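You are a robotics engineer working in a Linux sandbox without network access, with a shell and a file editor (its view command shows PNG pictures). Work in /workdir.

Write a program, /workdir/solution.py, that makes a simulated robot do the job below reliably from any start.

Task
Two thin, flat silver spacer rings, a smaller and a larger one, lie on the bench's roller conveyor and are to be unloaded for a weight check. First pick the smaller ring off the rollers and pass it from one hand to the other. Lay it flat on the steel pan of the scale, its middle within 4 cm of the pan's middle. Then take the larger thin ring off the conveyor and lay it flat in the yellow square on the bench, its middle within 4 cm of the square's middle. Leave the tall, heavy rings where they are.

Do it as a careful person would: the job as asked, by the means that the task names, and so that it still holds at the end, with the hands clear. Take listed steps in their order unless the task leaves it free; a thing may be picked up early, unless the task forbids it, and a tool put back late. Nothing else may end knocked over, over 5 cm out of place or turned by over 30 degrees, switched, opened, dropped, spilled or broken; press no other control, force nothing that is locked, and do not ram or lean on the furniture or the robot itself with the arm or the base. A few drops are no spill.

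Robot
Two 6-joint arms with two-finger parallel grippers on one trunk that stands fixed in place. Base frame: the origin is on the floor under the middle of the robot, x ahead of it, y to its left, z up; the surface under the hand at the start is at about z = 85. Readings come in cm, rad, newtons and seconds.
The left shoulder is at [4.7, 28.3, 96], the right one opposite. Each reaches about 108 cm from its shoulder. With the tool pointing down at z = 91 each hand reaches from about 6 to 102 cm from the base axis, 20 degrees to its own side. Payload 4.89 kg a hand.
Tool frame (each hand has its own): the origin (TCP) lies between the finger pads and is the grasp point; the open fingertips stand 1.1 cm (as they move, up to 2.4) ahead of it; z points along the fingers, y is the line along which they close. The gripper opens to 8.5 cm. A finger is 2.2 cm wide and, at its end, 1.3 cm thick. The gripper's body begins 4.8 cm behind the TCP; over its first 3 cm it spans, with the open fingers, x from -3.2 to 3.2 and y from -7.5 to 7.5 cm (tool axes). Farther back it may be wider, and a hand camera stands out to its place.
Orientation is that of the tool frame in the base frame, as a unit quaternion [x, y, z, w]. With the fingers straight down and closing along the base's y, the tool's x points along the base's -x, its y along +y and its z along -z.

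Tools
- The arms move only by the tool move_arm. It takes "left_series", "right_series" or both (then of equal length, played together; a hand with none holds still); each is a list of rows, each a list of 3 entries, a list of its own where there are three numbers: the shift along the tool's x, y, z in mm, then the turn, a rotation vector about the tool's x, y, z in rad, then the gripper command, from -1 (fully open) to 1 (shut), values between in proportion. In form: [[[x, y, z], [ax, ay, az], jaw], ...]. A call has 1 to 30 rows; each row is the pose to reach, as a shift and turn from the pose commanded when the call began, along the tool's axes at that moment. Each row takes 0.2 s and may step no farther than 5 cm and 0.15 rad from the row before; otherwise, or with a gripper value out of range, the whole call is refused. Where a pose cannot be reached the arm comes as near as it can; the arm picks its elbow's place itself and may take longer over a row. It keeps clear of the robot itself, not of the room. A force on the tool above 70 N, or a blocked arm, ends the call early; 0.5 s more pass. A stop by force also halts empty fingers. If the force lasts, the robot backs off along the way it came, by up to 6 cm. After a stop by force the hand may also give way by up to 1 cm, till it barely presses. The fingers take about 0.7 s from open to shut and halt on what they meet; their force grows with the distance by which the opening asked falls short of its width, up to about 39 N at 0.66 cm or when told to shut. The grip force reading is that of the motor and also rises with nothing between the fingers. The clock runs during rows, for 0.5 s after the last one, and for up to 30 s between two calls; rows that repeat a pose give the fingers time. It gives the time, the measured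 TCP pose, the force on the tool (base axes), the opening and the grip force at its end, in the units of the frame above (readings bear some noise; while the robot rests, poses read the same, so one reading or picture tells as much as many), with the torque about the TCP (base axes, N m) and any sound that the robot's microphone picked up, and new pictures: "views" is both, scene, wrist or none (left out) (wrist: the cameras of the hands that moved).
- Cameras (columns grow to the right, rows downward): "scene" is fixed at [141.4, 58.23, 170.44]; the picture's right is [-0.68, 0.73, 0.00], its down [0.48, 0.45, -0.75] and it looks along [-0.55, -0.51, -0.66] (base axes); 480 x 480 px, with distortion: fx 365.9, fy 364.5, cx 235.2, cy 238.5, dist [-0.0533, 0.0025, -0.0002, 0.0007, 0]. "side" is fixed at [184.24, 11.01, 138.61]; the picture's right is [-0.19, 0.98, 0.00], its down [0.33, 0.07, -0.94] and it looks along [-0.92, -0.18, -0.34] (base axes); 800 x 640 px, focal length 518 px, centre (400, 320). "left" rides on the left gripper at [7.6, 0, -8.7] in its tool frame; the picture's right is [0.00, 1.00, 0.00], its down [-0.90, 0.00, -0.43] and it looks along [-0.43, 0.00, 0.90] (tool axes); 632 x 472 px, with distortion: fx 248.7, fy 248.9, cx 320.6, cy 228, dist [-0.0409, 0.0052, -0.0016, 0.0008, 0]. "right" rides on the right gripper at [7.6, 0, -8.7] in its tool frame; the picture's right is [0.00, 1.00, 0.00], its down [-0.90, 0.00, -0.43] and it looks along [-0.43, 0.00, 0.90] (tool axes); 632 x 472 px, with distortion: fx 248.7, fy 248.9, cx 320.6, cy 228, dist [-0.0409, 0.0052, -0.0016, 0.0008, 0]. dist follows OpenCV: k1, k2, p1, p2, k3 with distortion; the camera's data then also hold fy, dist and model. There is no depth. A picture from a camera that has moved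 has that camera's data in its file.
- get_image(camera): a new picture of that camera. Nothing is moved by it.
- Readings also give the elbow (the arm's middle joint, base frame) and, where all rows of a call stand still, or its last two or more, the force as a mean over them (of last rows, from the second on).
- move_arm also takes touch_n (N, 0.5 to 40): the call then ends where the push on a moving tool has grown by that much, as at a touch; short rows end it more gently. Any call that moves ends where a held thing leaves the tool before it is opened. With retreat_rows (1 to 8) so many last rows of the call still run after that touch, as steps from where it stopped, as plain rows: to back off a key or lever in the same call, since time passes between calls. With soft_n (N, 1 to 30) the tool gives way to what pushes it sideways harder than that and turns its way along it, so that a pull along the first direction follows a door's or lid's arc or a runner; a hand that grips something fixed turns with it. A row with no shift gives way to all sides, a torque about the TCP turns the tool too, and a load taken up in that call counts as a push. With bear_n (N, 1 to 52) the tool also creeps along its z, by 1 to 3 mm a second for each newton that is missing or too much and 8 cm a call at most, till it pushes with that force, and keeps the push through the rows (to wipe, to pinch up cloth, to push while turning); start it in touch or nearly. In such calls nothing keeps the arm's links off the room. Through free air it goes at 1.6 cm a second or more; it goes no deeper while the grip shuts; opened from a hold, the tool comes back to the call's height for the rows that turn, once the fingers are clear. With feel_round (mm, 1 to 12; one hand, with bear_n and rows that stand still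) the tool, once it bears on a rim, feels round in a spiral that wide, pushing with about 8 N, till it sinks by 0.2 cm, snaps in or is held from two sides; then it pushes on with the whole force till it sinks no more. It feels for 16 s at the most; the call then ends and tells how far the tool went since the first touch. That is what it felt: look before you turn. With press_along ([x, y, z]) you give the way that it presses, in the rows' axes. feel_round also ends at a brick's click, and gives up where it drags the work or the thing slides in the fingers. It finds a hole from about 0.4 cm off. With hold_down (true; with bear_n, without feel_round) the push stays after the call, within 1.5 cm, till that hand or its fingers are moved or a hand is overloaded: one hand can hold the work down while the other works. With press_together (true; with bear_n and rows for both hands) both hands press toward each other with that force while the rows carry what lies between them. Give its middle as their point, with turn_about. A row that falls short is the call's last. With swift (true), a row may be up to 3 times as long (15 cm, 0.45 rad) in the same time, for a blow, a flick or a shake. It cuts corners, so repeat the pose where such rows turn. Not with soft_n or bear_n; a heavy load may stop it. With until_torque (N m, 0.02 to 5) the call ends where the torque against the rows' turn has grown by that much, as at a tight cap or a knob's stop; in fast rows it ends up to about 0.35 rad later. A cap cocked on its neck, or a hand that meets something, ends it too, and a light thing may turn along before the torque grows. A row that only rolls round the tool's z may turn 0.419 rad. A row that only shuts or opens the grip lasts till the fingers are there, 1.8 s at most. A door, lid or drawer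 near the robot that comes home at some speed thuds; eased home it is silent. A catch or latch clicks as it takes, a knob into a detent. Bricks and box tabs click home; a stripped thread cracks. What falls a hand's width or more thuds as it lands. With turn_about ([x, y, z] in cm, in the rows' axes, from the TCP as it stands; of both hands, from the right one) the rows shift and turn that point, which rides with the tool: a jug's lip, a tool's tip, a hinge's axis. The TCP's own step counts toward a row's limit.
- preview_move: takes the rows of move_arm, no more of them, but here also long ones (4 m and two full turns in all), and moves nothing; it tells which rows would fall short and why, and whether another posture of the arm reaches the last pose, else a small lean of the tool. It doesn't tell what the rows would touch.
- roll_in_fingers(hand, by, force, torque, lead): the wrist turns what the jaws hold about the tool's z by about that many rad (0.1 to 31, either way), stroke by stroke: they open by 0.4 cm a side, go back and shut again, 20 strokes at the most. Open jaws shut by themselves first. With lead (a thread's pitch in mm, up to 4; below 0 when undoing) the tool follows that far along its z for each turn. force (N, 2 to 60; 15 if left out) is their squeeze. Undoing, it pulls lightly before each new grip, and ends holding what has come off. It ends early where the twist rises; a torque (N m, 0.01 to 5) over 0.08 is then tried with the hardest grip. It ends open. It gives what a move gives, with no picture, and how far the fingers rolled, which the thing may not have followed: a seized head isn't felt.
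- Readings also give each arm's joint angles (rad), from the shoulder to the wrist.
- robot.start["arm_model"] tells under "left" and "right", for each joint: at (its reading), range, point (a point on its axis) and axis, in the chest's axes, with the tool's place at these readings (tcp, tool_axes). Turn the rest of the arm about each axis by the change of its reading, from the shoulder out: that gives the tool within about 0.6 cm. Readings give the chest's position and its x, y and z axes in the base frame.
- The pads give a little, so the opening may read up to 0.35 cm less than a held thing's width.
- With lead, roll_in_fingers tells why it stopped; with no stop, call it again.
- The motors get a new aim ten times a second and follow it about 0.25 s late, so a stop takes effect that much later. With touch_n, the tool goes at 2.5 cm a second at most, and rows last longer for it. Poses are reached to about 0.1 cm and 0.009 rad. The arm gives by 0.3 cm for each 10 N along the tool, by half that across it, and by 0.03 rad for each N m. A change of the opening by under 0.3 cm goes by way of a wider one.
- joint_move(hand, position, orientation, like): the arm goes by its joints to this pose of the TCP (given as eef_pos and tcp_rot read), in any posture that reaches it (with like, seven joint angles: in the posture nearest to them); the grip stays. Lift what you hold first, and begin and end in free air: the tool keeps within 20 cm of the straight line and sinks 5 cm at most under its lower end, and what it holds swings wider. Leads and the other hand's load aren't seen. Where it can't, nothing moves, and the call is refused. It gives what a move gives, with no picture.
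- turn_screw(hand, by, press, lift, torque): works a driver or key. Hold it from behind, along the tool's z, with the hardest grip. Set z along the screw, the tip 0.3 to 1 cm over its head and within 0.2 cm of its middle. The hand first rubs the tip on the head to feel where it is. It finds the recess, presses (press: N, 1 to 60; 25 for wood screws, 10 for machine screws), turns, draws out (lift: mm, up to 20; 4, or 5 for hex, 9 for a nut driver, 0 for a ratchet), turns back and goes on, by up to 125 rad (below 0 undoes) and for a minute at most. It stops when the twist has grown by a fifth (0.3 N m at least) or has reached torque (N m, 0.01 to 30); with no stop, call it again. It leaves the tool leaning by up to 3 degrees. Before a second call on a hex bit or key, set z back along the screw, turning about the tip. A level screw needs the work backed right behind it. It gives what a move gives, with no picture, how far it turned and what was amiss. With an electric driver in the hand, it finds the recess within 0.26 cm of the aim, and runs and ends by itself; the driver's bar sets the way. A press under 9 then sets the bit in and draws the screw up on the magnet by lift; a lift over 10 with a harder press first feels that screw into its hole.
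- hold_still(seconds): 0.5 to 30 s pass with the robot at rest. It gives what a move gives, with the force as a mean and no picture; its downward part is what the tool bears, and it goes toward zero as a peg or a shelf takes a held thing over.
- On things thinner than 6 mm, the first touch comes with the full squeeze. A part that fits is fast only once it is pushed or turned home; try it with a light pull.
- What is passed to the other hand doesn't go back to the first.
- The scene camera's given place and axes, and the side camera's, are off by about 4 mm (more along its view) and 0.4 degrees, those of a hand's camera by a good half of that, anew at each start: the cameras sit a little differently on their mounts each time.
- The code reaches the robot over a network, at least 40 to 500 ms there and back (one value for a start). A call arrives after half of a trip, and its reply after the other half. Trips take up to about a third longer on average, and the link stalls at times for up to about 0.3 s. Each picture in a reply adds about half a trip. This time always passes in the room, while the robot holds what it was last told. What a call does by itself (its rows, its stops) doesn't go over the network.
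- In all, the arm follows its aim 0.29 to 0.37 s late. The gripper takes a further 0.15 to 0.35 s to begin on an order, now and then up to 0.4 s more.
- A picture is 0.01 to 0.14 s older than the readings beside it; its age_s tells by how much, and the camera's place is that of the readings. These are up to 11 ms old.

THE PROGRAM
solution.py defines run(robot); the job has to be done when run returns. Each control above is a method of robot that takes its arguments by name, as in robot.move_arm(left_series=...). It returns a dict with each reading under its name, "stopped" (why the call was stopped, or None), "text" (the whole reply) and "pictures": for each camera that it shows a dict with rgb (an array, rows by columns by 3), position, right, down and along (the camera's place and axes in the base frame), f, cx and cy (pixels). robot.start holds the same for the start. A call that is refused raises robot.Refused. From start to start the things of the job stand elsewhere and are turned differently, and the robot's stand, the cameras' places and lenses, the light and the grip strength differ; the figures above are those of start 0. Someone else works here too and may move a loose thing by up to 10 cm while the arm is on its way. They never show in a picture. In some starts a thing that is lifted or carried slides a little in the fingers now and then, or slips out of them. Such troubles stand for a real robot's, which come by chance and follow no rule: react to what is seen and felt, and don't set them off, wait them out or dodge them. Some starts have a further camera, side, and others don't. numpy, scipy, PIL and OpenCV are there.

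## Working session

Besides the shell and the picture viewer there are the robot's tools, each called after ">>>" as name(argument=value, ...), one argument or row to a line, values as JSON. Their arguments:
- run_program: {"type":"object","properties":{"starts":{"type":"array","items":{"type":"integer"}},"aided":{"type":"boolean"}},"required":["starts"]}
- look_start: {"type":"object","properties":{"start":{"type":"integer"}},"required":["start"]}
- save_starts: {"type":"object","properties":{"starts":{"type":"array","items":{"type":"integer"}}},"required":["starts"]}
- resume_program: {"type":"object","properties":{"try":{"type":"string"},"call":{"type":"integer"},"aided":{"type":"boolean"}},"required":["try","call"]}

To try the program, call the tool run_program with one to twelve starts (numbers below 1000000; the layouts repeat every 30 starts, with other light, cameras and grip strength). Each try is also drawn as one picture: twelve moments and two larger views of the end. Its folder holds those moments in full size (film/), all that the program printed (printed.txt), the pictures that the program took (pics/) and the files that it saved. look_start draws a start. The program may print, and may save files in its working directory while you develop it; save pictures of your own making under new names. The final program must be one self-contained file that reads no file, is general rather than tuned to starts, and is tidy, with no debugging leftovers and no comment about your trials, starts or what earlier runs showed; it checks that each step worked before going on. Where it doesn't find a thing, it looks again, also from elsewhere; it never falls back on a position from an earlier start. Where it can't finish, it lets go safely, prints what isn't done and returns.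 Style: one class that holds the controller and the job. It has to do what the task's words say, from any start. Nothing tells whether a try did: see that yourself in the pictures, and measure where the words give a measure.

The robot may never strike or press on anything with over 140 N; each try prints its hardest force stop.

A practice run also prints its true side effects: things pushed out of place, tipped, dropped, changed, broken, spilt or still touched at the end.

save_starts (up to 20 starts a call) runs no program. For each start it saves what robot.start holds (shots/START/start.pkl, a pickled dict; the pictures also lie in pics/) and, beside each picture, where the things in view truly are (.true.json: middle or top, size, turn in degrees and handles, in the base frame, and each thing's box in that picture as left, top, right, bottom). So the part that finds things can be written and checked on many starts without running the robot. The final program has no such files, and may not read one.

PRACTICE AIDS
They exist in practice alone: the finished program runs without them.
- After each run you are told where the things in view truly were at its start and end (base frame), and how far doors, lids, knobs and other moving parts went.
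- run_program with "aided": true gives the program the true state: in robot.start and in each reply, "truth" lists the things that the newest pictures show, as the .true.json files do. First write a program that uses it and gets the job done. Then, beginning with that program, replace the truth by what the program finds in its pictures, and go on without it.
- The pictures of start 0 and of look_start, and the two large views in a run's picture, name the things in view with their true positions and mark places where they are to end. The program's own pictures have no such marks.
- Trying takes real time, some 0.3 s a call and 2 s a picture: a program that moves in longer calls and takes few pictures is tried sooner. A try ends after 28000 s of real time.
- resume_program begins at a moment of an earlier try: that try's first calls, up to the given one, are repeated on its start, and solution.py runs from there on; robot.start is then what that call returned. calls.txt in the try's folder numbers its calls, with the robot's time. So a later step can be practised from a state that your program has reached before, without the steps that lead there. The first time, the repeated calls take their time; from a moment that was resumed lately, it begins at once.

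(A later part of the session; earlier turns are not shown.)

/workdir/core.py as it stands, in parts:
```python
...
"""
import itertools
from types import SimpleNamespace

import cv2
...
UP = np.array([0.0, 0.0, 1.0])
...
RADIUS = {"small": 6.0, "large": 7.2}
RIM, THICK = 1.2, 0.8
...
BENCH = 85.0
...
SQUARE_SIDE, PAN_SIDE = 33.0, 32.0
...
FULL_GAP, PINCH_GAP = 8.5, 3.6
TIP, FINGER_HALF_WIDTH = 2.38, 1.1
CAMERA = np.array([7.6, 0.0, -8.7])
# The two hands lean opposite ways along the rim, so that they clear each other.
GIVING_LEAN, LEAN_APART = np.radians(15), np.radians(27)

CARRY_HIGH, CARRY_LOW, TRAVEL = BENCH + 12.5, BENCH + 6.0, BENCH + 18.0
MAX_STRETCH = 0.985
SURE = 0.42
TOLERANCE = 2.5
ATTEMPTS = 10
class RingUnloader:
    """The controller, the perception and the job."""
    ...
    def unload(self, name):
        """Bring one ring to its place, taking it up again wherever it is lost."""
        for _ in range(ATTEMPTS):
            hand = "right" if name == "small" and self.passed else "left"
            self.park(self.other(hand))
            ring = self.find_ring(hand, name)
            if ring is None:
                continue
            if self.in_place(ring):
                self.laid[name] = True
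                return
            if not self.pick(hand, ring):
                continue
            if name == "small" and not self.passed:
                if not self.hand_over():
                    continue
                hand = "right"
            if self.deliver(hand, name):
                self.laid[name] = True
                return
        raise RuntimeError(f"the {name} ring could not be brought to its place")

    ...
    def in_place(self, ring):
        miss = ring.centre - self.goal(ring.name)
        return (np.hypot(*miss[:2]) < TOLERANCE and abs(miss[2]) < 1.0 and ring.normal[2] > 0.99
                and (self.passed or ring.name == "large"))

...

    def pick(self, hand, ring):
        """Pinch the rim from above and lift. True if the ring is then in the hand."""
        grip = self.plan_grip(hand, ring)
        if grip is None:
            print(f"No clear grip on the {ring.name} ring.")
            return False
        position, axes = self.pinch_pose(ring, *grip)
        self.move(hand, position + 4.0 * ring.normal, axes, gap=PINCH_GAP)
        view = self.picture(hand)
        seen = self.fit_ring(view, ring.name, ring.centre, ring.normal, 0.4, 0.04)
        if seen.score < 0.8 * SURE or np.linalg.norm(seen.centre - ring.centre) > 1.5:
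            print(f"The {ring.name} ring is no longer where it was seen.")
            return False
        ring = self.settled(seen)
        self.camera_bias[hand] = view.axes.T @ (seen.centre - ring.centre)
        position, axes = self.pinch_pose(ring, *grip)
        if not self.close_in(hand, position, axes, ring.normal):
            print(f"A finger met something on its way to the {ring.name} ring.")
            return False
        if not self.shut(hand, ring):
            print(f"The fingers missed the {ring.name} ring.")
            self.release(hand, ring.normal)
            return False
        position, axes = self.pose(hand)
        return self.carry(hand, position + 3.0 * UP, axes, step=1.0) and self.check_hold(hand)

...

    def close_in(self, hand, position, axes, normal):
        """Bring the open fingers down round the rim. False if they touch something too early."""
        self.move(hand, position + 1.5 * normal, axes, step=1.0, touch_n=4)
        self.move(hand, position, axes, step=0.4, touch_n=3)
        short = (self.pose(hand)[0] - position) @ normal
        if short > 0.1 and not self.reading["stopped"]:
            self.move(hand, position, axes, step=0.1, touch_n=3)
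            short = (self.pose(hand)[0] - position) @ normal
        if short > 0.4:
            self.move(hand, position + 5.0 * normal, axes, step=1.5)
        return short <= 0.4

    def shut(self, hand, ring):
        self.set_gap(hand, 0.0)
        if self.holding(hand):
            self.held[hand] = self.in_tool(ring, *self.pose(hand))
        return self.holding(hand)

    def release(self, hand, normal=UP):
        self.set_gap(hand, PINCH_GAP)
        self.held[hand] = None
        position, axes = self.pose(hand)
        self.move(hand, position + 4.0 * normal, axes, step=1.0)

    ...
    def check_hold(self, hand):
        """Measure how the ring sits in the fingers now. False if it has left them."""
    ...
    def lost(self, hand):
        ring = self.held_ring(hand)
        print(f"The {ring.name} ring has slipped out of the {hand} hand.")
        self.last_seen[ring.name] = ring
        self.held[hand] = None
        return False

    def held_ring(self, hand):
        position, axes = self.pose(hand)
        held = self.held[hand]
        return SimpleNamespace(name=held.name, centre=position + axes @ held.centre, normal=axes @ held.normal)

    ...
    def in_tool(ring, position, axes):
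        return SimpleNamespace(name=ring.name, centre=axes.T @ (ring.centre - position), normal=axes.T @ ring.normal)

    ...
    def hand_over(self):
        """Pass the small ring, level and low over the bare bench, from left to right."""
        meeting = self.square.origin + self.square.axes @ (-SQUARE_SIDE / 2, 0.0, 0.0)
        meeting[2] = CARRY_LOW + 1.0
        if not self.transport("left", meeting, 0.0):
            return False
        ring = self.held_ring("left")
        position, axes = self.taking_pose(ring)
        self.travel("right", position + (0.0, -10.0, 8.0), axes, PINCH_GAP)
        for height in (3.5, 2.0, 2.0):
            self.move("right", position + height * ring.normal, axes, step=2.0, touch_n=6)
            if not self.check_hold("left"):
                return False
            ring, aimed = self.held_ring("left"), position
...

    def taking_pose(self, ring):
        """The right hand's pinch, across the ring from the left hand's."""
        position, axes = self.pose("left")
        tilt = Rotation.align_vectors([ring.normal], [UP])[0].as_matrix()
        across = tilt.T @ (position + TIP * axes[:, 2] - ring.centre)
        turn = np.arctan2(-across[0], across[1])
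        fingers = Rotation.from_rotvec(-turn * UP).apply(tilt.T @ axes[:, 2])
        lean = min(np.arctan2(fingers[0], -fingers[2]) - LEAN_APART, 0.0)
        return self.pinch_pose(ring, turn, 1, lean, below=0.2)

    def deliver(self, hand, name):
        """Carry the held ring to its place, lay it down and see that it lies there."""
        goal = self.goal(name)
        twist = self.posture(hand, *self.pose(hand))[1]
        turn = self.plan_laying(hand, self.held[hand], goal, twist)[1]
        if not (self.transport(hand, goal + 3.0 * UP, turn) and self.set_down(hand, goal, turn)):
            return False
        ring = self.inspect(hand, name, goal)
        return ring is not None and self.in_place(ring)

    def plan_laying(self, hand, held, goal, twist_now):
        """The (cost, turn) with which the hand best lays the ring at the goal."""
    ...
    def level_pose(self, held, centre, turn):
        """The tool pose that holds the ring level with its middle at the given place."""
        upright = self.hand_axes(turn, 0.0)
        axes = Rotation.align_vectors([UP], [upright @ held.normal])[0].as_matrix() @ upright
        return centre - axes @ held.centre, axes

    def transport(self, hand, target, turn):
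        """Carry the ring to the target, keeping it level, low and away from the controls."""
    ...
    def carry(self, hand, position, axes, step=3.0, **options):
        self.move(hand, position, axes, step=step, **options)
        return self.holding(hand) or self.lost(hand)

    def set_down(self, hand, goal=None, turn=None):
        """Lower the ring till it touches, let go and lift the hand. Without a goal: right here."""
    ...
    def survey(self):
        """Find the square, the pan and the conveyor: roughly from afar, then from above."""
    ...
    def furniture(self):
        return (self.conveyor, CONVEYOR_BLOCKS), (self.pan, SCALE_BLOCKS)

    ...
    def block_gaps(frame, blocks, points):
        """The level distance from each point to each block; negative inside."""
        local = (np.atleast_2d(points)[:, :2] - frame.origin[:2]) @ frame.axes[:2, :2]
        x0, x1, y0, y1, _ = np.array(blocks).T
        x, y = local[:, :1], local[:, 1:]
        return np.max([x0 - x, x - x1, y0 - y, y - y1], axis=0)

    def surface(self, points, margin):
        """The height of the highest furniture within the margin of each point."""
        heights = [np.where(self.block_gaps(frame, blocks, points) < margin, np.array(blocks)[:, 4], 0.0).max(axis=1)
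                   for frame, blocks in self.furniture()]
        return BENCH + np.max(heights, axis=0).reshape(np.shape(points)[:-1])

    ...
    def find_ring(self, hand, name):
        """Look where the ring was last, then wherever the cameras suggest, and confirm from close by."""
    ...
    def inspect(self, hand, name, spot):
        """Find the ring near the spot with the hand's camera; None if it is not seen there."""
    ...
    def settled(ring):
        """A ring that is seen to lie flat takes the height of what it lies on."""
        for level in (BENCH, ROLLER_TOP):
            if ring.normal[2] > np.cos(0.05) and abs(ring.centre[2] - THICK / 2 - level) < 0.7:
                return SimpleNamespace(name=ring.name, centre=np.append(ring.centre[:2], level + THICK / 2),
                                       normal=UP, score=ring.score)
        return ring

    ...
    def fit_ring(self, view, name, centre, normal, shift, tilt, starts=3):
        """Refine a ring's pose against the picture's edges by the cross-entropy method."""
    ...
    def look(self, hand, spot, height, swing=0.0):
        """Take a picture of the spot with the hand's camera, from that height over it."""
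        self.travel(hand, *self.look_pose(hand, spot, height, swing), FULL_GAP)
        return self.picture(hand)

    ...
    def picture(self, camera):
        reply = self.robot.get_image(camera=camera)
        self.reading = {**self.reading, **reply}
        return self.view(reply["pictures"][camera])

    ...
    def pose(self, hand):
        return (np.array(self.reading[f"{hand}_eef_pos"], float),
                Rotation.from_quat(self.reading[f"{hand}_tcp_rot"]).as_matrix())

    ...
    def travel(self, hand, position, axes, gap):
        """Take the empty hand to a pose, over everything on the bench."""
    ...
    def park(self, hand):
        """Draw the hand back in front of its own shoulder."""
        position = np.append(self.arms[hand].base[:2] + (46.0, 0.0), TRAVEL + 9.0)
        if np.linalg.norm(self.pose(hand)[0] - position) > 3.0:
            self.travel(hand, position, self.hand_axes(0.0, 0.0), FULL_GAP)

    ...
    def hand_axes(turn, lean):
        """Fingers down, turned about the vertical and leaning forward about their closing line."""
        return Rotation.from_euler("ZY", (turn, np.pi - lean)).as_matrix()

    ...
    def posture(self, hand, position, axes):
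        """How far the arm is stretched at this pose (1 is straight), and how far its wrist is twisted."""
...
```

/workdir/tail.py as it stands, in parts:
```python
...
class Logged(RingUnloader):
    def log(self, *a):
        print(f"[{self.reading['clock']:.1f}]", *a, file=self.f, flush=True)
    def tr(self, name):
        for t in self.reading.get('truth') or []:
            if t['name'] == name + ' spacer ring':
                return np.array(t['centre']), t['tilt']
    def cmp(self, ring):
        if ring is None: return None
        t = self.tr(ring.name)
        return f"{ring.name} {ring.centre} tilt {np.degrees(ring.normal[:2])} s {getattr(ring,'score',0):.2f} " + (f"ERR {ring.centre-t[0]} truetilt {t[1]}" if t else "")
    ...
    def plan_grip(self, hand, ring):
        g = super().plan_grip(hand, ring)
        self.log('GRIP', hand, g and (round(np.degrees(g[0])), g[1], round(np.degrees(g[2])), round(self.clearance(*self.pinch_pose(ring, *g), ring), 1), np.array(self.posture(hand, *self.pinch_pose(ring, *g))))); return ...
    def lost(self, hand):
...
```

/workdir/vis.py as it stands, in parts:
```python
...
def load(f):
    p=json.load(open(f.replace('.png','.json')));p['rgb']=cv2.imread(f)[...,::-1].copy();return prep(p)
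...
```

```bash
cd /workdir && for s in 24 20 4; do echo "== $s"; grep -E "HOLD|LOST|grip (left|right).*gap 1\.|left the tool" runs/011_start$s/log.txt | cut -c1-165; done
```

```text
== 24
[32.4]   grip left F [-0.9, 0.3, 1.1] gap 1.44 31.9 
[34.1] HOLD left 0.76 [ 0.13 -5.17  2.3 ] [-0.26  0.01 -0.97] small [69.07 30.24 94.39] tilt [0.1 0.4] s 0.00 ERR [-0.03  0.14 -0.01] truetilt 0
[43.4]   move left [56.35 -3.49 94.22] err [-0.47  0.39 -0.1 ] 0.005 F [0.1, -0.2, 0.0] gap 0.0 el 1.634 stopped in row 6 (left hand): the held thing left the tool; 
[43.4] LOST left [56.84 -8.62 91.88]
[63.8]   grip left F [0.4, 0.2, -0.1] gap 1.3 31.9 
[65.5] HOLD left 0.77 [ 0.07 -5.22  2.37] [-0.26  0.01 -0.96] small [49.24 -0.44 88.43] tilt [0.19 0.25] s 0.00 ERR [0.04 0.06 0.03] truetilt 0
[69.8] HOLD left 0.79 [ 0.08 -5.14  2.38] [-0.27  0.01 -0.96] small [57.36 -8.82 92.13] tilt [0.3  0.39] s 0.00 ERR [-0.04  0.08  0.03] truetilt 0
[78.6] HOLD left 0.65 [ 0.07 -5.15  2.39] [-0.27  0.01 -0.96] small [57.36 -8.82 92.13] tilt [0.2  0.44] s 0.00 ERR [-0.04  0.08  0.03] truetilt 0
[84.2]   grip right F [-0.1, 2.5, 0.1] gap 1.28 31.6 
[92.2] HOLD right 0.82 [0.27 5.41 0.14] [ 0.19 -0.01 -0.98] small [57.12 -8.93 92.16] tilt [ 0.55 -0.3 ] s 0.00 ERR [-0.18  0.17  0.06] truetilt 0
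[94.4] HOLD right 0.82 [0.26 5.42 0.11] [ 0.19 -0.01 -0.98] small [49.08 -9.   90.35] tilt [ 0.62 -0.28] s 0.00 ERR [-0.22  0.2   0.05] truetilt 0
[97.7] HOLD right 0.82 [0.22 5.4  0.14] [ 0.19 -0.01 -0.98] small [73.16 -8.85 89.84] tilt [ 0.59 -0.32] s 0.00 ERR [-0.24  0.15  0.04] truetilt 0
[100.9] HOLD right 0.82 [0.27 5.4  0.1 ] [ 0.19 -0.01 -0.98] small [49.13 -8.85 90.26] tilt [ 0.62 -0.3 ] s 0.00 ERR [-0.17  0.15  0.06] truetilt 0
[104.2] HOLD right 0.82 [0.24 5.42 0.12] [ 0.19 -0.01 -0.98] small [73.09 -9.03 90.15] tilt [ 0.58 -0.27] s 0.00 ERR [-0.21  0.17  0.05] truetilt 0
[107.4] HOLD right 0.81 [0.28 5.4  0.12] [ 0.19 -0.01 -0.98] small [49.42 -9.1  90.16] tilt [ 0.63 -0.3 ] s 0.00 ERR [-0.18  0.1   0.06] truetilt 0
[110.8] HOLD right 0.82 [0.25 5.42 0.13] [ 0.19 -0.01 -0.98] small [72.98 -8.63 90.22] tilt [ 0.58 -0.18] s 0.00 ERR [-0.22  0.17  0.02] truetilt 0
[114.0] HOLD right 0.82 [0.26 5.39 0.1 ] [ 0.19 -0.01 -0.98] small [49.21 -9.03 90.04] tilt [ 0.62 -0.29] s 0.00 ERR [-0.19  0.17  0.04] truetilt 0
[117.1] HOLD right 0.82 [0.25 5.39 0.12] [ 0.19 -0.01 -0.98] small [73.03 -8.86 90.31] tilt [ 0.8  -0.18] s 0.00 ERR [-0.17  0.14  0.01] truetilt 0
[120.6] HOLD right 0.82 [0.24 5.39 0.09] [ 0.19 -0.01 -0.98] small [49.17 -9.28 90.04] tilt [ 0.37 -0.49] s 0.00 ERR [-0.23  0.12  0.04] truetilt 0
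[123.7] HOLD right 0.82 [0.22 5.4  0.11] [ 0.19 -0.01 -0.98] small [73.23 -8.55 90.  ] tilt [ 0.8  -0.29] s 0.00 ERR [-0.17  0.15 -0.  ] truetilt 0
[126.8]   move right [ 53.45 -14.55  90.26] err [ 4.08 -0.2  -0.01] 0.003 F [2.1, -0.6, -1.3] gap 0.0 el 1.772 stopped in row 10 (right hand): the held thing left th
[126.8] LOST right [53.26 -9.15 90.16]
== 20
[36.2]   grip left F [-1.0, -0.4, 1.6] gap 1.22 26.9 
[38.0] HOLD left 0.68 [ 0.08 -5.45  2.28] [-0.25 -0.   -0.97] small [92.58 38.65 94.38] tilt [-0.18  0.12] s 0.00 ERR [ 0.08 -0.25  0.08] truetilt 0
[42.7]   move left [67.37 43.82 97.22] err [16.01  0.44 -0.2 ] 0.034 F [1.9, 0.7, -1.3] gap 0.03 el 1.855 stopped in row 11 (left hand): the held thing left the tool
[42.7] LOST left [68.6  38.48 95.  ]
[63.1]   grip left F [-0.6, 0.1, 0.2] gap 1.33 26.3 
[64.7] HOLD left 0.75 [ 0.44 -5.49  2.38] [-0.32 -0.02 -0.95] small [80.79 39.19 94.32] tilt [ 3.51 -2.14] s 0.00 ERR [-0.01 -0.21  0.02] truetilt 4
[76.3] HOLD left 0.84 [ 0.43 -5.49  2.44] [-0.32 -0.02 -0.95] small [62.83 -9.   91.97] tilt [-0.01  0.01] s 0.00 ERR [ 0.03 -0.2  -0.03] truetilt 0
[85.6] HOLD left 0.69 [ 0.42 -5.5   2.45] [-0.32 -0.02 -0.95] small [62.86 -9.01 91.94] tilt [0.02 0.02] s 0.00 ERR [ 0.06 -0.21  0.04] truetilt 0
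[92.1]   grip right F [-1.0, 6.0, -0.3] gap 1.28 27.1 
[101.8] HOLD right 0.77 [-0.02  5.36  0.41] [ 0.14  0.02 -0.99] small [62.9  -9.09 91.52] tilt [0.68 1.54] s 0.00 ERR [ 0.    0.11 -0.18] truetilt 2
[104.3] HOLD right 0.77 [-0.02  5.38  0.37] [ 0.14  0.03 -0.99] small [54.89 -8.97 89.66] tilt [0.66 1.68] s 0.00 ERR [-0.01  0.13 -0.14] truetilt 2
[108.0] HOLD right 0.77 [-0.01  5.34  0.38] [ 0.13  0.02 -0.99] small [78.84 -9.29 89.41] tilt [0.83 1.58] s 0.00 ERR [-0.06  0.11 -0.19] truetilt 2
[111.5] HOLD right 0.78 [0.   5.38 0.44] [ 0.13  0.03 -0.99] small [54.78 -8.97 89.45] tilt [0.77 1.72] s 0.00 ERR [-0.02  0.13 -0.15] truetilt 2
[115.2] HOLD right 0.76 [-0.03  5.36  0.43] [ 0.13  0.03 -0.99] small [78.94 -9.19 89.54] tilt [0.85 1.74] s 0.00 ERR [-0.06  0.11 -0.16] truetilt 2
[118.8] HOLD right 0.78 [-0.03  5.39  0.43] [ 0.13  0.03 -0.99] small [54.85 -8.91 89.44] tilt [0.87 1.75] s 0.00 ERR [-0.05  0.09 -0.16] truetilt 2
[122.5] HOLD right 0.76 [-0.01  5.36  0.46] [ 0.14  0.03 -0.99] small [79.14 -9.17 89.55] tilt [0.81 1.8 ] s 0.00 ERR [-0.06  0.13 -0.15] truetilt 2
[126.3]   move right [ 54.77 -14.39  89.86] err [ 0.16  0.05 -0.09] 0.004 F [0.4, -0.4, 0.8] gap 0.0 el 1.785 stopped in row 10 (right hand): the held thing left the
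[126.3] LOST right [55.05 -9.04 89.38]
== 4
[35.2]   grip left F [-0.9, -0.7, 0.5] gap 1.25 25.2 
[36.9] HOLD left 0.66 [ 0.48 -5.28  2.27] [-0.26 -0.   -0.97] small [82.72 28.46 94.35] tilt [ 0.18 -0.47] s 0.00 ERR [-0.38 -0.04 -0.05] truetilt 1
[47.6] HOLD left 0.74 [ 0.5  -5.27  2.28] [-0.26 -0.01 -0.97] small [62.86 -8.97 91.94] tilt [ 0.07 -0.28] s 0.00 ERR [-0.34  0.03  0.04] truetilt 1
[56.6] HOLD left 0.63 [ 0.49 -5.27  2.28] [-0.26 -0.01 -0.96] small [62.77 -8.98 91.94] tilt [ 0.06 -0.31] s 0.00 ERR [-0.33  0.02  0.04] truetilt 1
[62.6]   grip right F [1.1, 3.7, 0.8] gap 1.46 24.9 
[71.5] HOLD right 0.84 [-0.12  5.17  0.73] [ 0.19  0.01 -0.98] small [62.9  -9.26 91.24] tilt [ 1.19 -0.09] s 0.00 ERR [ 0.   -0.06 -0.56] truetilt 1
[73.7] HOLD right 0.84 [-0.13  5.19  0.7 ] [ 0.19  0.01 -0.98] small [54.91 -9.28 89.19] tilt [0.85 0.01] s 0.00 ERR [ 0.01 -0.08 -0.51] truetilt 1
[77.0] HOLD right 0.84 [-0.12  5.21  0.68] [ 0.19  0.01 -0.98] small [78.8  -9.02 89.25] tilt [0.94 0.06] s 0.00 ERR [-0.   -0.02 -0.55] truetilt 1
[80.2] HOLD right 0.84 [-0.11  5.19  0.69] [ 0.19  0.01 -0.98] small [54.88 -9.46 89.33] tilt [0.95 0.07] s 0.00 ERR [-0.02 -0.06 -0.47] truetilt 1
[83.6] HOLD right 0.84 [-0.11  5.17  0.72] [ 0.19  0.01 -0.98] small [78.86 -9.01 89.14] tilt [ 1.52 -0.15] s 0.00 ERR [-0.04 -0.11 -0.46] truetilt 1
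[86.9] HOLD right 0.84 [-0.11  5.2   0.71] [ 0.19  0.01 -0.98] small [55.06 -9.45 89.23] tilt [1.09 0.23] s 0.00 ERR [-0.04 -0.05 -0.47] truetilt 1
[90.2] HOLD right 0.84 [-0.12  5.21  0.72] [ 0.19  0.01 -0.98] small [78.8  -9.22 89.31] tilt [0.91 0.18] s 0.00 ERR [-0.   -0.02 -0.49] truetilt 1
[93.4] HOLD right 0.84 [-0.12  5.2   0.68] [ 0.19  0.01 -0.98] small [54.86 -9.24 89.25] tilt [ 1.41 -0.11] s 0.00 ERR [-0.04 -0.04 -0.45] truetilt 1
[96.8] HOLD right 0.84 [-0.13  5.19  0.71] [ 0.19  0.01 -0.98] small [78.98 -9.1  89.32] tilt [ 1.46 -0.2 ] s 0.00 ERR [-0.02 -0.1  -0.58] truetilt 1
[100.2] HOLD right 0.84 [-0.11  5.21  0.73] [ 0.19  0.01 -0.98] small [54.89 -9.47 89.29] tilt [ 0.87 -0.  ] s 0.00 ERR [-0.01 -0.07 -0.51] truetilt 1
[103.4] HOLD right 0.85 [-0.12  5.22  0.71] [ 0.19  0.01 -0.98] small [79.01 -9.23 89.23] tilt [1.11 0.19] s 0.00 ERR [ 0.01 -0.03 -0.47] truetilt 1
[106.8] HOLD right 0.84 [-0.11  5.24  0.77] [ 0.19  0.02 -0.98] small [54.69 -9.09 89.28] tilt [1.   0.36] s 0.00 ERR [-0.01  0.01 -0.52] truetilt 1
[110.2] HOLD right 0.85 [-0.13  5.18  0.75] [ 0.19  0.01 -0.98] small [78.89 -9.05 89.03] tilt [1.38 0.36] s 0.00 ERR [-0.01 -0.05 -0.47] truetilt 1
[113.6] HOLD right 0.84 [-0.12  5.23  0.74] [ 0.19  0.01 -0.98] small [54.9  -9.19 89.29] tilt [1.03 0.06] s 0.00 ERR [ 0.   -0.09 -0.51] truetilt 1
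[117.0] HOLD right 0.84 [-0.14  5.2   0.73] [ 0.19  0.01 -0.98] small [79.07 -9.15 89.19] tilt [1.34 0.1 ] s 0.00 ERR [-0.03 -0.05 -0.51] truetilt 1
[120.4] HOLD right 0.84 [-0.12  5.18  0.73] [ 0.19  0.01 -0.98] small [54.89 -9.14 89.2 ] tilt [1.28 0.16] s 0.00 ERR [-0.01 -0.04 -0.5 ] truetilt 1
[123.6] HOLD right 0.84 [-0.11  5.21  0.73] [ 0.19  0.02 -0.98] small [78.83 -9.43 89.18] tilt [1.58 0.33] s 0.00 ERR [ 0.03 -0.03 -0.52] truetilt 1
[126.8] HOLD right 0.84 [-0.1   5.21  0.72] [ 0.19  0.01 -0.98] small [55.02 -9.3  89.29] tilt [1.1  0.34] s 0.00 ERR [ 0.02 -0.1  -0.51] truetilt 1
[130.0] HOLD right 0.84 [-0.12  5.23  0.72] [ 0.19  0.02 -0.98] small [78.92 -9.13 89.16] tilt [ 0.99 -0.09] s 0.00 ERR [ 0.02 -0.03 -0.54] truetilt 1
[133.2] HOLD right 0.84 [-0.09  5.16  0.74] [ 0.19  0.02 -0.98] small [54.72 -9.35 89.26] tilt [1.34 0.13] s 0.00 ERR [ 0.02 -0.05 -0.54] truetilt 1
[136.6] HOLD right 0.84 [-0.09  5.19  0.73] [ 0.19  0.02 -0.98] small [78.93 -9.36 89.47] tilt [1.46 0.17] s 0.00 ERR [ 0.03 -0.06 -0.53] truetilt 1
[139.9] HOLD right 0.84 [-0.15  5.21  0.77] [ 0.19  0.02 -0.98] small [54.98 -9.12 89.  ] tilt [1.02 0.71] s 0.00 ERR [-0.02 -0.02 -0.5 ] truetilt 1
[143.1] HOLD right 0.84 [-0.18  5.23  0.76] [ 0.19  0.02 -0.98] small [78.72 -9.14 89.06] tilt [1.37 0.36] s 0.00 ERR [ 0.02 -0.04 -0.54] truetilt 1
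[146.3] HOLD right 0.84 [-0.1   5.24  0.71] [ 0.19  0.02 -0.98] small [54.97 -9.09 89.29] tilt [1.19 0.45] s 0.00 ERR [-0.03 -0.09 -0.51] truetilt 1
[149.5] HOLD right 0.83 [-0.13  5.17  0.73] [ 0.18  0.02 -0.98] small [78.86 -9.21 89.32] tilt [1.24 0.13] s 0.00 ERR [-0.04 -0.11 -0.48] truetilt 1
```

```bash
cd /workdir && python - <<'E'
import json,glob
d=json.load(open(glob.glob('shots/4/pics/*scene*.true.json')[0]))
for t in (d if isinstance(d,list) else d['things']):
    if 'ring' in t['name'] or 'scale' in t['name']: print(t)
E
cat runs/011_start4/calls.txt | head -20; cat mont.py; sed -n 1,60p vis.py; ls runs/011_start4 runs/011_start4/pics | head -30
```

```text
{'name': 'small spacer ring', 'centre': [83.6, 28.4, 91.4], 'size': [12.0, 11.7, 0.8], 'yaw': 85.0, 'tilt': 0, 'foot_top_z': [91.0, 91.8], 'box': [302, 274, 337, 306]}
{'name': 'scale pan', 'top': [84.5, -48.5, 91.0], 'size': [32.0, 32.0], 'yaw': -90.0}
{'name': 'large spacer ring', 'centre': [85.0, 48.0, 91.4], 'size': [14.4, 14.0, 0.8], 'yaw': -48.0, 'tilt': 0, 'foot_top_z': [91.0, 91.8], 'box': [355, 284, 400, 325]}
1 7.0 s move_arm
2 7.0 s get_image
3 10.9 s move_arm
4 11.0 s get_image
5 14.3 s move_arm
6 16.6 s move_arm
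7 16.7 s get_image
8 16.9 s get_image
9 17.1 s get_image
10 22.5 s move_arm
11 22.6 s get_image
12 29.1 s move_arm
13 29.2 s get_image
14 31.6 s move_arm
15 33.3 s move_arm
16 35.2 s move_arm
17 36.9 s move_arm
18 37.0 s get_image
19 39.0 s move_arm
20 41.9 s move_arm
import cv2,numpy as np,sys
def mont(ims,cols,out,scale=1):
    ims=[cv2.resize(i,None,fx=scale,fy=scale,interpolation=cv2.INTER_AREA if scale<1 else cv2.INTER_CUBIC) if scale!=1 else i for i in ims]
    h=max(i.shape[0] for i in ims);w=max(i.shape[1] for i in ims)
    rows=(len(ims)+cols-1)//cols
    M=np.zeros((rows*h,cols*w,3),np.uint8)
    for k,i in enumerate(ims):
        M[k//cols*h:k//cols*h+i.shape[0],k%cols*w:k%cols*w+i.shape[1]]=i
    cv2.imwrite(out,M)
def lab(i,t):
    i=i.copy();cv2.putText(i,str(t),(5,20),0,0.6,(0,0,255),2);return i
import numpy as np, cv2, json, glob, pickle
from scipy import ndimage
from scipy.spatial.transform import Rotation
RIM,THICK=1.2,0.8
UP=np.array([0,0,1.])
def project(view,pts):
    rel=(pts-view['position'])@view['axes']
    depth=np.maximum(rel[...,2],1e-3)
    x=rel[...,0]/depth;y=rel[...,1]/depth
    k1,k2,p1,p2,k3=view['dist']
    r2=np.minimum(x*x+y*y,4.)
    g=1+r2*(k1+r2*(k2+r2*k3))
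    u=view['f']*(x*g+2*p1*x*y+p2*(r2+2*x*x))+view['cx']
    v=view['fy']*(y*g+p1*(r2+2*y*y)+2*p2*x*y)+view['cy']
    out=(r2>=4)|(rel[...,2]<1)
    return np.stack([np.where(out,-1e3,u),np.where(out,-1e3,v)],-1)
def edge_field(img,sigma,floor,spread=2.0):
    img=cv2.GaussianBlur(img.astype(np.float32),(0,0),sigma)
    gx=cv2.Scharr(img,-1,1,0,scale=1/32);gy=cv2.Scharr(img,-1,0,1,scale=1/32)
    xx,yy,xy=(gx*gx).mean(2),(gy*gy).mean(2),(gx*gy).mean(2)
    e=xx+yy
    n=cv2.GaussianBlur(e,(0,0),spread)+floor**2+0.5*e
    return np.dstack([(xx-yy)/n,2*xy/n])
def prep(p):
    v={k:p[k] for k in('rgb','f','cx','cy')}
    v['position']=np.array(p['position'],float)
    v['axes']=Rotation.from_matrix(np.array([p['right'],p['down'],p['along']],float).T).as_matrix()
    v['fy']=p.get('fy',p['f']);v['dist']=np.array(p.get('dist',np.zeros(5)),float)
    v['edges']=edge_field(p['rgb'],0.8,1.2)
    return v
def load(f):
    p=json.load(open(f.replace('.png','.json')));p['rgb']=cv2.imread(f)[...,::-1].copy();return prep(p)
def sample(img,uv):
    uv=uv.astype(np.float32)
    return cv2.remap(img,uv[...,0],uv[...,1],cv2.INTER_LINEAR,borderValue=0)
def grid(origin,ax,ay,half,cell):
    a=np.arange(-half[0],half[0]+1e-6,cell);b=np.arange(-half[1],half[1]+1e-6,cell)
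    return origin+a[None,:,None]*ax+b[:,None,None]*ay
def basis(n):
    a=np.cross([0,1.,0.01],n);a/=np.linalg.norm(a,axis=-1,keepdims=True)
    return a,np.cross(n,a)
def ring_terms(view,c,n,R,K=64,edges=None):
    c=np.atleast_2d(c);n=np.atleast_2d(n)
    n=n*np.sign(((view['position']-c)*n).sum(1))[:,None]
    a,b=basis(n);th=np.arange(K)*2*np.pi/K
    e=a[:,None]*np.cos(th)[:,None]+b[:,None]*np.sin(th)[:,None]
    out=[]
    for r,side in((R,1),(R-RIM,-1)):
        mid=c[:,None]+r*e
        top=project(view,mid+n[:,None]*THICK/2);low=project(view,mid-n[:,None]*THICK/2)
        t=np.roll(top,-1,1)-np.roll(top,1,1);t/=np.linalg.norm(t,axis=2,keepdims=True)+1e-9
        d=np.dstack([t[...,1]**2-t[...,0]**2,-2*t[...,0]*t[...,1]])
        wall=side*((view['position']-mid)*e).sum(2)>0
        E=view['edges'] if edges is None else edges
        st=(sample(E,top)*d).sum(2);sl=(sample(E,low)*d).sum(2)
        out.append((np.where(wall,0.65*sl+0.55*st,st),top,low,wall))
    return out
def ring_score(view,c,n,R,**kw):
    (o,*_),(i,*_)=ring_terms(view,c,n,R,**kw)
    return o.mean(1),i.mean(1)
runs/011_start4:
calls.txt
film
film.png
log.txt
pics
printed.txt
solution.py

runs/011_start4/pics:
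000_left.json
000_left.png
000_right.json
000_right.png
000_scene.json
000_scene.png
000_side.json
000_side.png
003_right.json
003_right.png
005_right.json
005_right.png
009_left.json
009_left.png
010_scene.json
010_scene.png
011_side.json
011_side.png
014_left.json
014_left.png
```

```bash
cd /workdir && python - <<'E'
s=open('core.py').read()
a=s.index("    def pick(self, hand, ring):")
b=s.index("    def close_in(self, hand, position, axes, normal):")
s=s[:a]+'''    def pick(self, hand, ring, grip):
        """Pinch the rim from above and lift. True if the ring is then in the hand."""
        position, axes = self.pinch_pose(ring, *grip)
        self.travel(hand, position + 4.0 * ring.normal, axes, PINCH_GAP)
        view = self.picture(hand)
        seen = self.fit_ring(view, ring.name, ring.centre, ring.normal, 0.4, 0.04)
        if seen.score < 0.8 * SURE or np.linalg.norm(seen.centre - ring.centre) > 1.5:
            print(f"The {ring.name} ring is no longer where it was seen.")
            return False
        ring = self.settled(seen)
        if ring is not seen:
            self.camera_bias[hand] = view.axes.T @ (seen.centre - ring.centre)
        position, axes = self.pinch_pose(ring, *grip)
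        if not self.close_in(hand, position, axes, ring.normal):
            print(f"A finger met something on its way to the {ring.name} ring.")
            return False
        if not self.shut(hand, ring):
            print(f"The fingers missed the {ring.name} ring.")
            self.release(hand, ring.normal)
            return False
        position, axes = self.pose(hand)
        return self.carry(hand, position + 1.5 * (UP + ring.normal), axes, step=1.0) and self.check_hold(hand)

    def plan_grip(self, hand, ring):
        """The best pinch that is in reach and clear of everything, or None."""
        options = []
        for turn, side, lean in itertools.product(np.radians(np.arange(-150, 151, 10)), (-1, 1), LEANS):
            grip = Grip(turn, side, lean, -0.05)
            position, axes = self.pinch_pose(ring, *grip)
            tip = position + TIP * axes[:, 2]
            if tip[2] - self.surface(tip, 0.5) > 2.0:
                grip = grip._replace(below=0.4)
                position, axes = self.pinch_pose(ring, *grip)
            stretch, twist = self.posture(hand, position + 4.0 * ring.normal, axes)
            if stretch > MAX_STRETCH or abs(twist) > 2.5 or axes[2, 2] > -0.6:
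                continue
            room = self.clearance(position, axes, ring)
            if room < 0.1:
                continue
            cost = (0.3 * abs(twist) + 1.5 * abs(lean) + 1.5 * np.arccos(-axes[2, 2]) + 12.0 * max(stretch - 0.93, 0.0)
                    + 1.5 * max(1.8 - room, 0.0))
            if ring.name == "small" and not self.passed and not self.fit_to_pass(grip):
                cost += 5.0
            options.append((cost, grip, self.in_tool(ring, position, axes), twist))
        options = sorted(options, key=lambda option: option[0])[:60]
        if ring.name == "large" or self.passed:
            options.sort(key=lambda option: option[0] + self.plan_laying(hand, option[2], self.goal(ring.name), option[3])[0])
        return options[0][1] if options else None

    @staticmethod
    def fit_to_pass(grip):
        return grip.side == -1 and grip.lean == GIVING_LEAN

    @staticmethod
    def pinch_pose(ring, turn, side, lean, below):
        """The tool pose with the rim between the fingertips."""
        tilt = Rotation.align_vectors([ring.normal], [UP])[0].as_matrix()
        axes = tilt @ RingUnloader.hand_axes(turn, lean)
        rim = ring.centre - side * (RADIUS[ring.name] - RIM / 2) * axes[:, 1]
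        tip = rim - ring.normal * (THICK / 2 + below - FINGER_HALF_WIDTH * abs(np.sin(lean)))
        return tip - TIP * axes[:, 2], axes

    def clearance(self, position, axes, ring):
        """How near the gripper comes to the furniture and to the other ring."""
        sections = np.linspace(GRIPPER[:-1], GRIPPER[1:], 4).reshape(-1, 3)
        shape = [sections * (x, y, 1) for x in (-1, 0, 1) for y in (-1, 1)]
        shape = np.vstack(shape + [CAMERA + (x, y, 2.0) for x in (-2, 2) for y in (-2, 2)])
        headroom = np.minimum(0.25 * (TIP - shape[:, 2:]), 1.25) - 0.25
        points = position + shape @ axes.T - headroom * UP
        if points[:, 2].min() < BENCH:
            return 0.0
        room = 10.0
        for frame, blocks in self.furniture():
            gaps = self.block_gaps(frame, blocks, points)
            lower = points[:, 2:] < BENCH + np.array(blocks)[:, 4]
            room = min(room, gaps[lower].min(initial=room))
        other = self.last_seen[self.other(ring.name)]
        if other is not None:
            low = points[points[:, 2] < other.centre[2] + 1.0]
            apart = np.linalg.norm((low - other.centre)[:, :2], axis=1) - RADIUS[other.name]
            room = min(room, apart.min(initial=room))
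        return room

'''+s[b:]
s=s.replace('''import itertools
from types''','''import itertools
from collections import namedtuple
from types''')
s=s.replace('''CAMERA = np.array([7.6, 0.0, -8.7])
''','''CAMERA = np.array([7.6, 0.0, -8.7])
# Its cross-sections when opened to PINCH_GAP: half sizes along the tool's x and y, and z.
GRIPPER = np.array([(1.1, 1.8, TIP), (1.1, 3.1, TIP), (1.1, 3.3, 0.0), (1.4, 4.8, -2.0), (1.5, 7.5, -4.8),
                    (3.2, 3.5, -4.8), (4.0, 4.0, -12.0), (5.0, 5.0, -24.0)])
''')
s=s.replace('''np.radians(15), np.radians(27)
''','''np.radians(15), np.radians(27)
LEANS = (*np.radians([-45, -30, -15, 0]), GIVING_LEAN)
# A pinch of the rim: the hand is turned about the ring's axis, has the ring's middle to one side
# along its y and leans along the rim; its lowest corner is so far below the ring's underside.
Grip = namedtuple("Grip", "turn side lean below")
''')
s=s.replace('''            if not self.pick(hand, ring):
                continue
            if name == "small" and not self.passed:
                if not self.hand_over():
                    continue
                hand = "right"
''','''            grip = self.plan_grip(hand, ring)
            if grip is None:
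                print(f"There is no clear grip on the {name} ring.")
                continue
            if not self.pick(hand, ring, grip):
                continue
            if name == "small" and not self.passed:
                if not self.fit_to_pass(grip):
                    self.lay(hand, self.meeting_place())
                    continue
                if not self.hand_over():
                    continue
                hand = "right"
''')
s=s.replace('''        meeting = self.square.origin + self.square.axes @ (-SQUARE_SIDE / 2, 0.0, 0.0)
        meeting[2] = CARRY_LOW + 1.0
        if not self.transport("left", meeting, 0.0):
''','''        if not self.transport("left", np.append(self.meeting_place()[:2], CARRY_LOW + 1.0), 0.0):
''')
s=s.replace('''    def taking_pose(self, ring):''','''    def meeting_place(self):
        return self.square.origin + self.square.axes @ (-SQUARE_SIDE / 2, 0.0, THICK / 2)

    def taking_pose(self, ring):''')
s=s.replace('''        goal = self.goal(name)
        twist = self.posture(hand, *self.pose(hand))[1]
        turn = self.plan_laying(hand, self.held[hand], goal, twist)[1]
        if not (self.transport(hand, goal + 3.0 * UP, turn) and self.set_down(hand, goal, turn)):
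            return False
        ring = self.inspect(hand, name, goal)
        return ring is not None and self.in_place(ring)
''','''        if not self.lay(hand, self.goal(name)):
            return False
        ring = self.inspect(hand, name, self.goal(name))
        return ring is not None and self.in_place(ring)

    def lay(self, hand, goal):
        twist = self.posture(hand, *self.pose(hand))[1]
        turn = self.plan_laying(hand, self.held[hand], goal, twist)[1]
        return self.transport(hand, goal + 3.0 * UP, turn) and self.set_down(hand, goal, turn)
''')
s=s.replace("CARRY_HIGH, CARRY_LOW, TRAVEL = BENCH + 12.5, BENCH + 6.0, BENCH + 18.0","CARRY_LOW, TRAVEL = BENCH + 6.0, BENCH + 18.0")
open('core.py','w').write(s)
t=open('tail.py').read()
t=t.replace("round(np.degrees(g[2])), round","round(np.degrees(g[2])), g[3], round")
open('tail.py','w').write(t)
open('exp2.py','w').write('''
import json, pickle
class Exp(Logged):
    """Let go of the ring on purpose over an edge, to learn how it lands and to practise taking it up."""
    def truth_ring(self, view, name):
        c, tilt = self.tr(name)
        fits = []
        for az in np.radians(np.arange(0, 360, 15)):
            t = np.radians(tilt); n = np.array([np.sin(t)*np.cos(az), np.sin(t)*np.sin(az), np.cos(t)])
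            fits.append(self.fit_ring(view, name, c, n, 0.25, 0.04, starts=1))
            if tilt < 3: break
        return self.settled(max(fits, key=lambda f: f.score))
    def drop_at(self, hand, frame, a, b, z, speed):
        W = lambda p: np.append((frame.origin + frame.axes @ (*p, 0))[:2], z)
        twist = self.posture(hand, *self.pose(hand))[1]
        turn = self.plan_laying(hand, self.held[hand], W(a), twist)[1]
        here = self.held_ring(hand).centre
        for c in (np.append(here[:2], z + 1.5), W(a) + 1.5 * UP, W(a)):
            p, A = self.level_pose(self.held[hand], c, turn)
            if not self.carry(hand, p, A): return
        p, A = self.pose(hand)
        d = W(b) - W(a); n = max(int(round(np.linalg.norm(d) / speed)), 1)
        rows = [[(10 * A.T @ d * (k + 1) / n).tolist(), [0, 0, 0], 1.0 if k + 2 < n else 0.15] for k in range(n + 3)]
        self.reading = self.robot.move_arm(**{hand + '_series': rows}); self.jaw[hand] = 0.15
        self.lost(hand); self.robot.hold_still(seconds=1.0)
        return W(b)
    def run(self):
        self.survey(); self.park('right')
        rng = np.random.default_rng(SEED + int(self.reading['left_eef_pos'][0] * 100))
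        name = NAME; hand = 'left'
        self.passed = True
        ring = self.find_ring(hand, name)
        self.data = []
        for k in range(COUNT):
            grip = self.plan_grip(hand, ring)
            if grip is None: print('no grip'); break
            ok = self.pick(hand, ring, grip)
            self.log('PICKED', ok)
            if ok:
                y = rng.uniform(16, 26); off = rng.uniform(*OFF)
                spot = self.drop_at(hand, self.conveyor, (9, y), (-off, y), 95.2, 3.0)
            self.picture('scene'); c, tilt = self.tr(name)
            spot = np.append(c[:2] + rng.uniform(-6, 6, 2), BENCH)
            for swing in (0.6, 0.0):
                view = self.look(hand, spot, 26.0, swing)
                ring = self.truth_ring(view, name)
                self.data.append(dict(view=view, spot=spot, name=name, truth=self.tr(name), fit=ring, frames=(self.square, self.pan, self.conveyor)))
            self.log('LANDED', round(off, 1), self.conveyor.axes.T @ (ring.centre - self.conveyor.origin), self.cmp(ring))
            pickle.dump(self.data, open('data.pkl', 'wb'))
    def goal(self, name): return self.square.origin + UP * 0.4
def run(robot):
    J = Exp(robot); J.f = open('log.txt', 'w')
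    J.run()
SEED, NAME, COUNT, OFF = 0, 'small', 10, (-1, 6)
''')
E
cat core.py tail.py exp2.py > solution.py
```

```text
(no output)
```

>>> run_program(
  starts=[4],
  aided=true,
)

```text
start 4: the program ran to its end; ended at 325 s after 203 calls; force stops 0; side effects: spacer doesn't lie flat; picture: runs/012_start4/film.png
truly, at the start (base frame, cm): small spacer ring middle [83.6, 28.4, 91.4], turned 85.0 degrees; scale pan top [84.5, -48.5, 91.0], turned -90.0 degrees; large spacer ring middle [85.0, 48.0, 91.4], turned -48.0 degrees; yellow square top [79.0, -9.0, 85.0], turned -90.0 degrees; track start button middle [66.0, 13.7, 91.7], slid to -0.0 (shut 0.0, open 0.4); track stop button middle [71.5, 13.7, 91.7], slid to -0.0 (shut 0.0, open 0.4); track direction switch middle [78.5, 13.7, 92.3], turned to 0.0 degrees (shut 0.0, open 70.0); thirty-third bench conveyor roller middle [84.0, 29.1, 89.4], turned to -0.0 degrees (shut 0.0, open 360.0); thirty-fourth bench conveyor roller middle [84.0, 24.5, 89.4], turned to 0.0 degrees (shut 0.0, open 360.0); thirty-second bench conveyor roller middle [84.0, 33.7, 89.4], turned to -0.0 degrees (shut 0.0, open 360.0); thirty-first bench conveyor roller middle [84.0, 38.2, 89.4], turned to -0.0 degrees (shut 0.0, open 360.0); track power switch middle [87.5, 13.7, 92.3], turned to 70.0 degrees (shut 0.0, open 70.0); thirtieth bench conveyor roller middle [84.0, 42.8, 89.4], turned to -0.0 degrees (shut 0.0, open 360.0); twenty-ninth bench conveyor roller middle [84.0, 47.4, 89.4], turned to -0.0 degrees (shut 0.0, open 360.0); twenty-eighth bench conveyor roller middle [84.0, 52.0, 89.4], turned to 0.0 degrees (shut 0.0, open 360.0); track emergency switch middle [97.0, 14.5, 93.9], slid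 to 0.0 (shut 0.0, open 0.8)
truly, at the end (base frame, cm): small spacer ring middle [72.1, 33.8, 92.1], turned 157.0 degrees; scale pan top [84.5, -48.5, 91.0], turned -90.0 degrees; large spacer ring middle [85.0, 48.0, 91.4], turned -48.0 degrees; yellow square top [79.0, -9.0, 85.0], turned -90.0 degrees; thirty-second bench conveyor roller middle [84.0, 33.7, 89.4], turned to -0.1 degrees (shut 0.0, open 360.0); thirty-third bench conveyor roller middle [84.0, 29.1, 89.4], turned to 0.0 degrees (shut 0.0, open 360.0); thirty-first bench conveyor roller middle [84.0, 38.2, 89.4], turned to -0.0 degrees (shut 0.0, open 360.0); thirty-fourth bench conveyor roller middle [84.0, 24.5, 89.4], turned to 0.0 degrees (shut 0.0, open 360.0); thirtieth bench conveyor roller middle [84.0, 42.8, 89.4], turned to -0.0 degrees (shut 0.0, open 360.0); track direction switch middle [78.5, 13.7, 92.3], turned to 0.0 degrees (shut 0.0, open 70.0); track stop button middle [71.5, 13.7, 91.7], slid to -0.0 (shut 0.0, open 0.4); twenty-ninth bench conveyor roller middle [84.0, 47.4, 89.4], turned to -0.0 degrees (shut 0.0, open 360.0); track start button middle [66.0, 13.7, 91.7], slid to -0.0 (shut 0.0, open 0.4); track power switch middle [87.5, 13.7, 92.3], turned to 70.0 degrees (shut 0.0, open 70.0); twenty-eighth bench conveyor roller middle [84.0, 52.0, 89.4], turned to 0.0 degrees (shut 0.0, open 360.0); track emergency switch middle [97.0, 14.5, 93.9], slid to 0.0 (shut 0.0, open 0.8)
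truly, parts that move: track start button slides from 0 (shut) to 4 (open) mm: -0 at the start, -0 to -0 on the way, -0 at the end; track stop button slides from 0 (shut) to 4 (open) mm: -0 at the start, -0 to -0 on the way, -0 at the end; track direction switch turns from 0 (shut) to 70 (open) degrees: 0 at the start, 0 to 0 on the way, 0 at the end; thirty-third bench conveyor roller turns from 0 (shut) to 360 (open) degrees: -0 at the start, -0 to -0 on the way, 0 at the end; thirty-fourth bench conveyor roller turns from 0 (shut) to 360 (open) degrees: 0 at the start, 0 to 0 on the way, 0 at the end; thirty-second bench conveyor roller turns from 0 (shut) to 360 (open) degrees: -0 at the start, -0.1 to -0 on the way, -0.1 at the end; thirty-first bench conveyor roller turns from 0 (shut) to 360 (open) degrees: -0 at the start, -0 to -0 on the way, -0 at the end; track power switch turns from 0 (shut) to 70 (open) degrees: 70 at the start, 70 to 70 on the way, 70 at the end
The small ring has slipped out of the left hand.
The small ring has slipped out of the left hand.
The small ring has slipped out of the left hand.
The small ring has slipped out of the left hand.
The small ring has slipped out of the left hand.
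The small ring has slipped out of the left hand.
The small ring has slipped out of the left hand.
The small ring has slipped out of the left hand.
The small ring has slipped out of the left hand.
The small ring has slipped out of the left hand.
```

```bash
cd /workdir && grep -E "LANDED|GRIP|PICKED" runs/012_start4/log.txt | cut -c1-200; ls -la runs/012_start4/
```

```text
[23.0] GRIP left (10, -1, 0, -0.05, np.float64(4.0), array([0.85, 0.11]))
[39.9] PICKED True
[57.4] LANDED 4.5 [ 1.68 23.43  0.65] small [67.49 36.25 92.75] tilt [11.96  0.71] s 0.80 ERR [-0.31 -0.05  0.25] truetilt 12
[57.4] GRIP left (10, -1, 0, -0.05, np.float64(9.7), array([ 0.74, -0.03]))
[74.1] PICKED True
[87.7] LANDED 2.3 [ 1.25 22.39  0.77] small [67.08 35.21 92.87] tilt [0.69 0.53] s 0.84 ERR [-0.32 -0.09  0.27] truetilt 0
[87.7] GRIP left (10, -1, 0, -0.05, np.float64(8.8), array([ 0.66, -0.03]))
[99.1] PICKED True
[115.2] LANDED 0.7 [ 3.95 24.06  0.36] small [69.74 36.92 92.46] tilt [8.41 0.88] s 0.76 ERR [-0.26 -0.08  0.26] truetilt 8
[115.2] GRIP left (10, -1, 0, -0.05, np.float64(8.4), array([ 0.74, -0.04]))
[129.7] PICKED True
[145.5] LANDED 1.1 [ 4.95 24.55  0.3 ] small [70.74 37.43 92.4 ] tilt [7.62 0.91] s 0.80 ERR [-0.26 -0.07  0.3 ] truetilt 7
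[145.5] GRIP left (10, -1, 0, -0.05, np.float64(3.7), array([ 0.75, -0.04]))
[159.5] PICKED True
[176.3] LANDED 4.3 [ 1.6  22.28  0.69] small [67.43 35.1  92.79] tilt [11.54  0.39] s 0.73 ERR [-0.37  0.    0.29] truetilt 11
[176.3] GRIP left (10, -1, 0, -0.05, np.float64(8.6), array([ 0.73, -0.01]))
[191.0] PICKED True
[206.4] LANDED -0.0 [ 3.78 25.31  0.47] small [69.56 38.17 92.57] tilt [9.65 1.11] s 0.84 ERR [-0.24 -0.03  0.37] truetilt 8
[206.4] GRIP left (10, -1, 0, -0.05, np.float64(8.4), array([ 0.74, -0.05]))
[221.2] PICKED True
[237.1] LANDED 1.4 [ 5.26 20.53  0.26] small [71.12 33.42 92.36] tilt [7.43 0.63] s 0.80 ERR [-0.28  0.02  0.26] truetilt 7
[237.1] GRIP left (10, -1, 0, -0.05, np.float64(4.0), array([0.75, 0.02]))
[250.3] PICKED True
[265.8] LANDED 1.2 [ 3.26 25.43  0.43] small [69.04 38.28 92.53] tilt [9.08 0.69] s 0.84 ERR [-0.26 -0.02  0.23] truetilt 9
[265.8] GRIP left (10, -1, 0, -0.05, np.float64(8.9), array([ 0.74, -0.06]))
[280.6] PICKED True
[296.2] LANDED -0.7 [ 5.78 19.91  0.22] small [71.65 32.81 92.32] tilt [7.08 0.81] s 0.80 ERR [-0.25 -0.09  0.22] truetilt 7
[296.2] GRIP left (10, -1, 0, -0.05, np.float64(3.8), array([0.75, 0.03]))
[309.7] PICKED True
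[325.2] LANDED 0.1 [ 5.95 20.9   0.27] small [71.8  33.8  92.37] tilt [7.29 0.98] s 0.83 ERR [-0.3   0.    0.27] truetilt 7
total 117916
drwxr-xr-x  4 agent agent      4096 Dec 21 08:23 .
drwxr-xr-x 19 agent agent      4096 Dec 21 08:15 ..
-rw-r--r--  1 agent agent      4171 Jan  1  1970 calls.txt
-rw-r--r--  1 agent agent 119336517 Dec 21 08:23 data.pkl
drwxr-xr-x  2 agent agent      4096 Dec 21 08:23 film
-rw-r--r--  1 agent agent   1296719 Jan  1  1970 film.png
-rw-r--r--  1 agent agent     24296 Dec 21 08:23 log.txt
drwxr-xr-x  2 agent agent      4096 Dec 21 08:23 pics
-rw-r--r--  1 agent agent       490 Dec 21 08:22 printed.txt
-rw-r--r--  1 agent agent     50978 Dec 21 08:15 solution.py
```

```bash
cd /workdir && python - <<'E'
s=open('exp2.py').read()
s=s.replace("self.data.append(dict(view=view,","self.data.append(dict(view={**vars(view), 'rgb': view.rgb.astype(np.uint8), 'edges': None},")
s=s.replace("0, 'small', 10, (-1, 6)","1, 'small', 12, (5, 12)")
open('exp2.py','w').write(s)
import pickle,numpy as np
D=pickle.load(open('runs/012_start4/data.pkl','rb'))
for d in D: v=d['view']; d['view']={**vars(v),'rgb':v.rgb.astype(np.uint8),'edges':None}
pickle.dump(D,open('runs/012_start4/data.pkl','wb'))
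E
cat core.py tail.py exp2.py > solution.py
```

```text
(no output)
```

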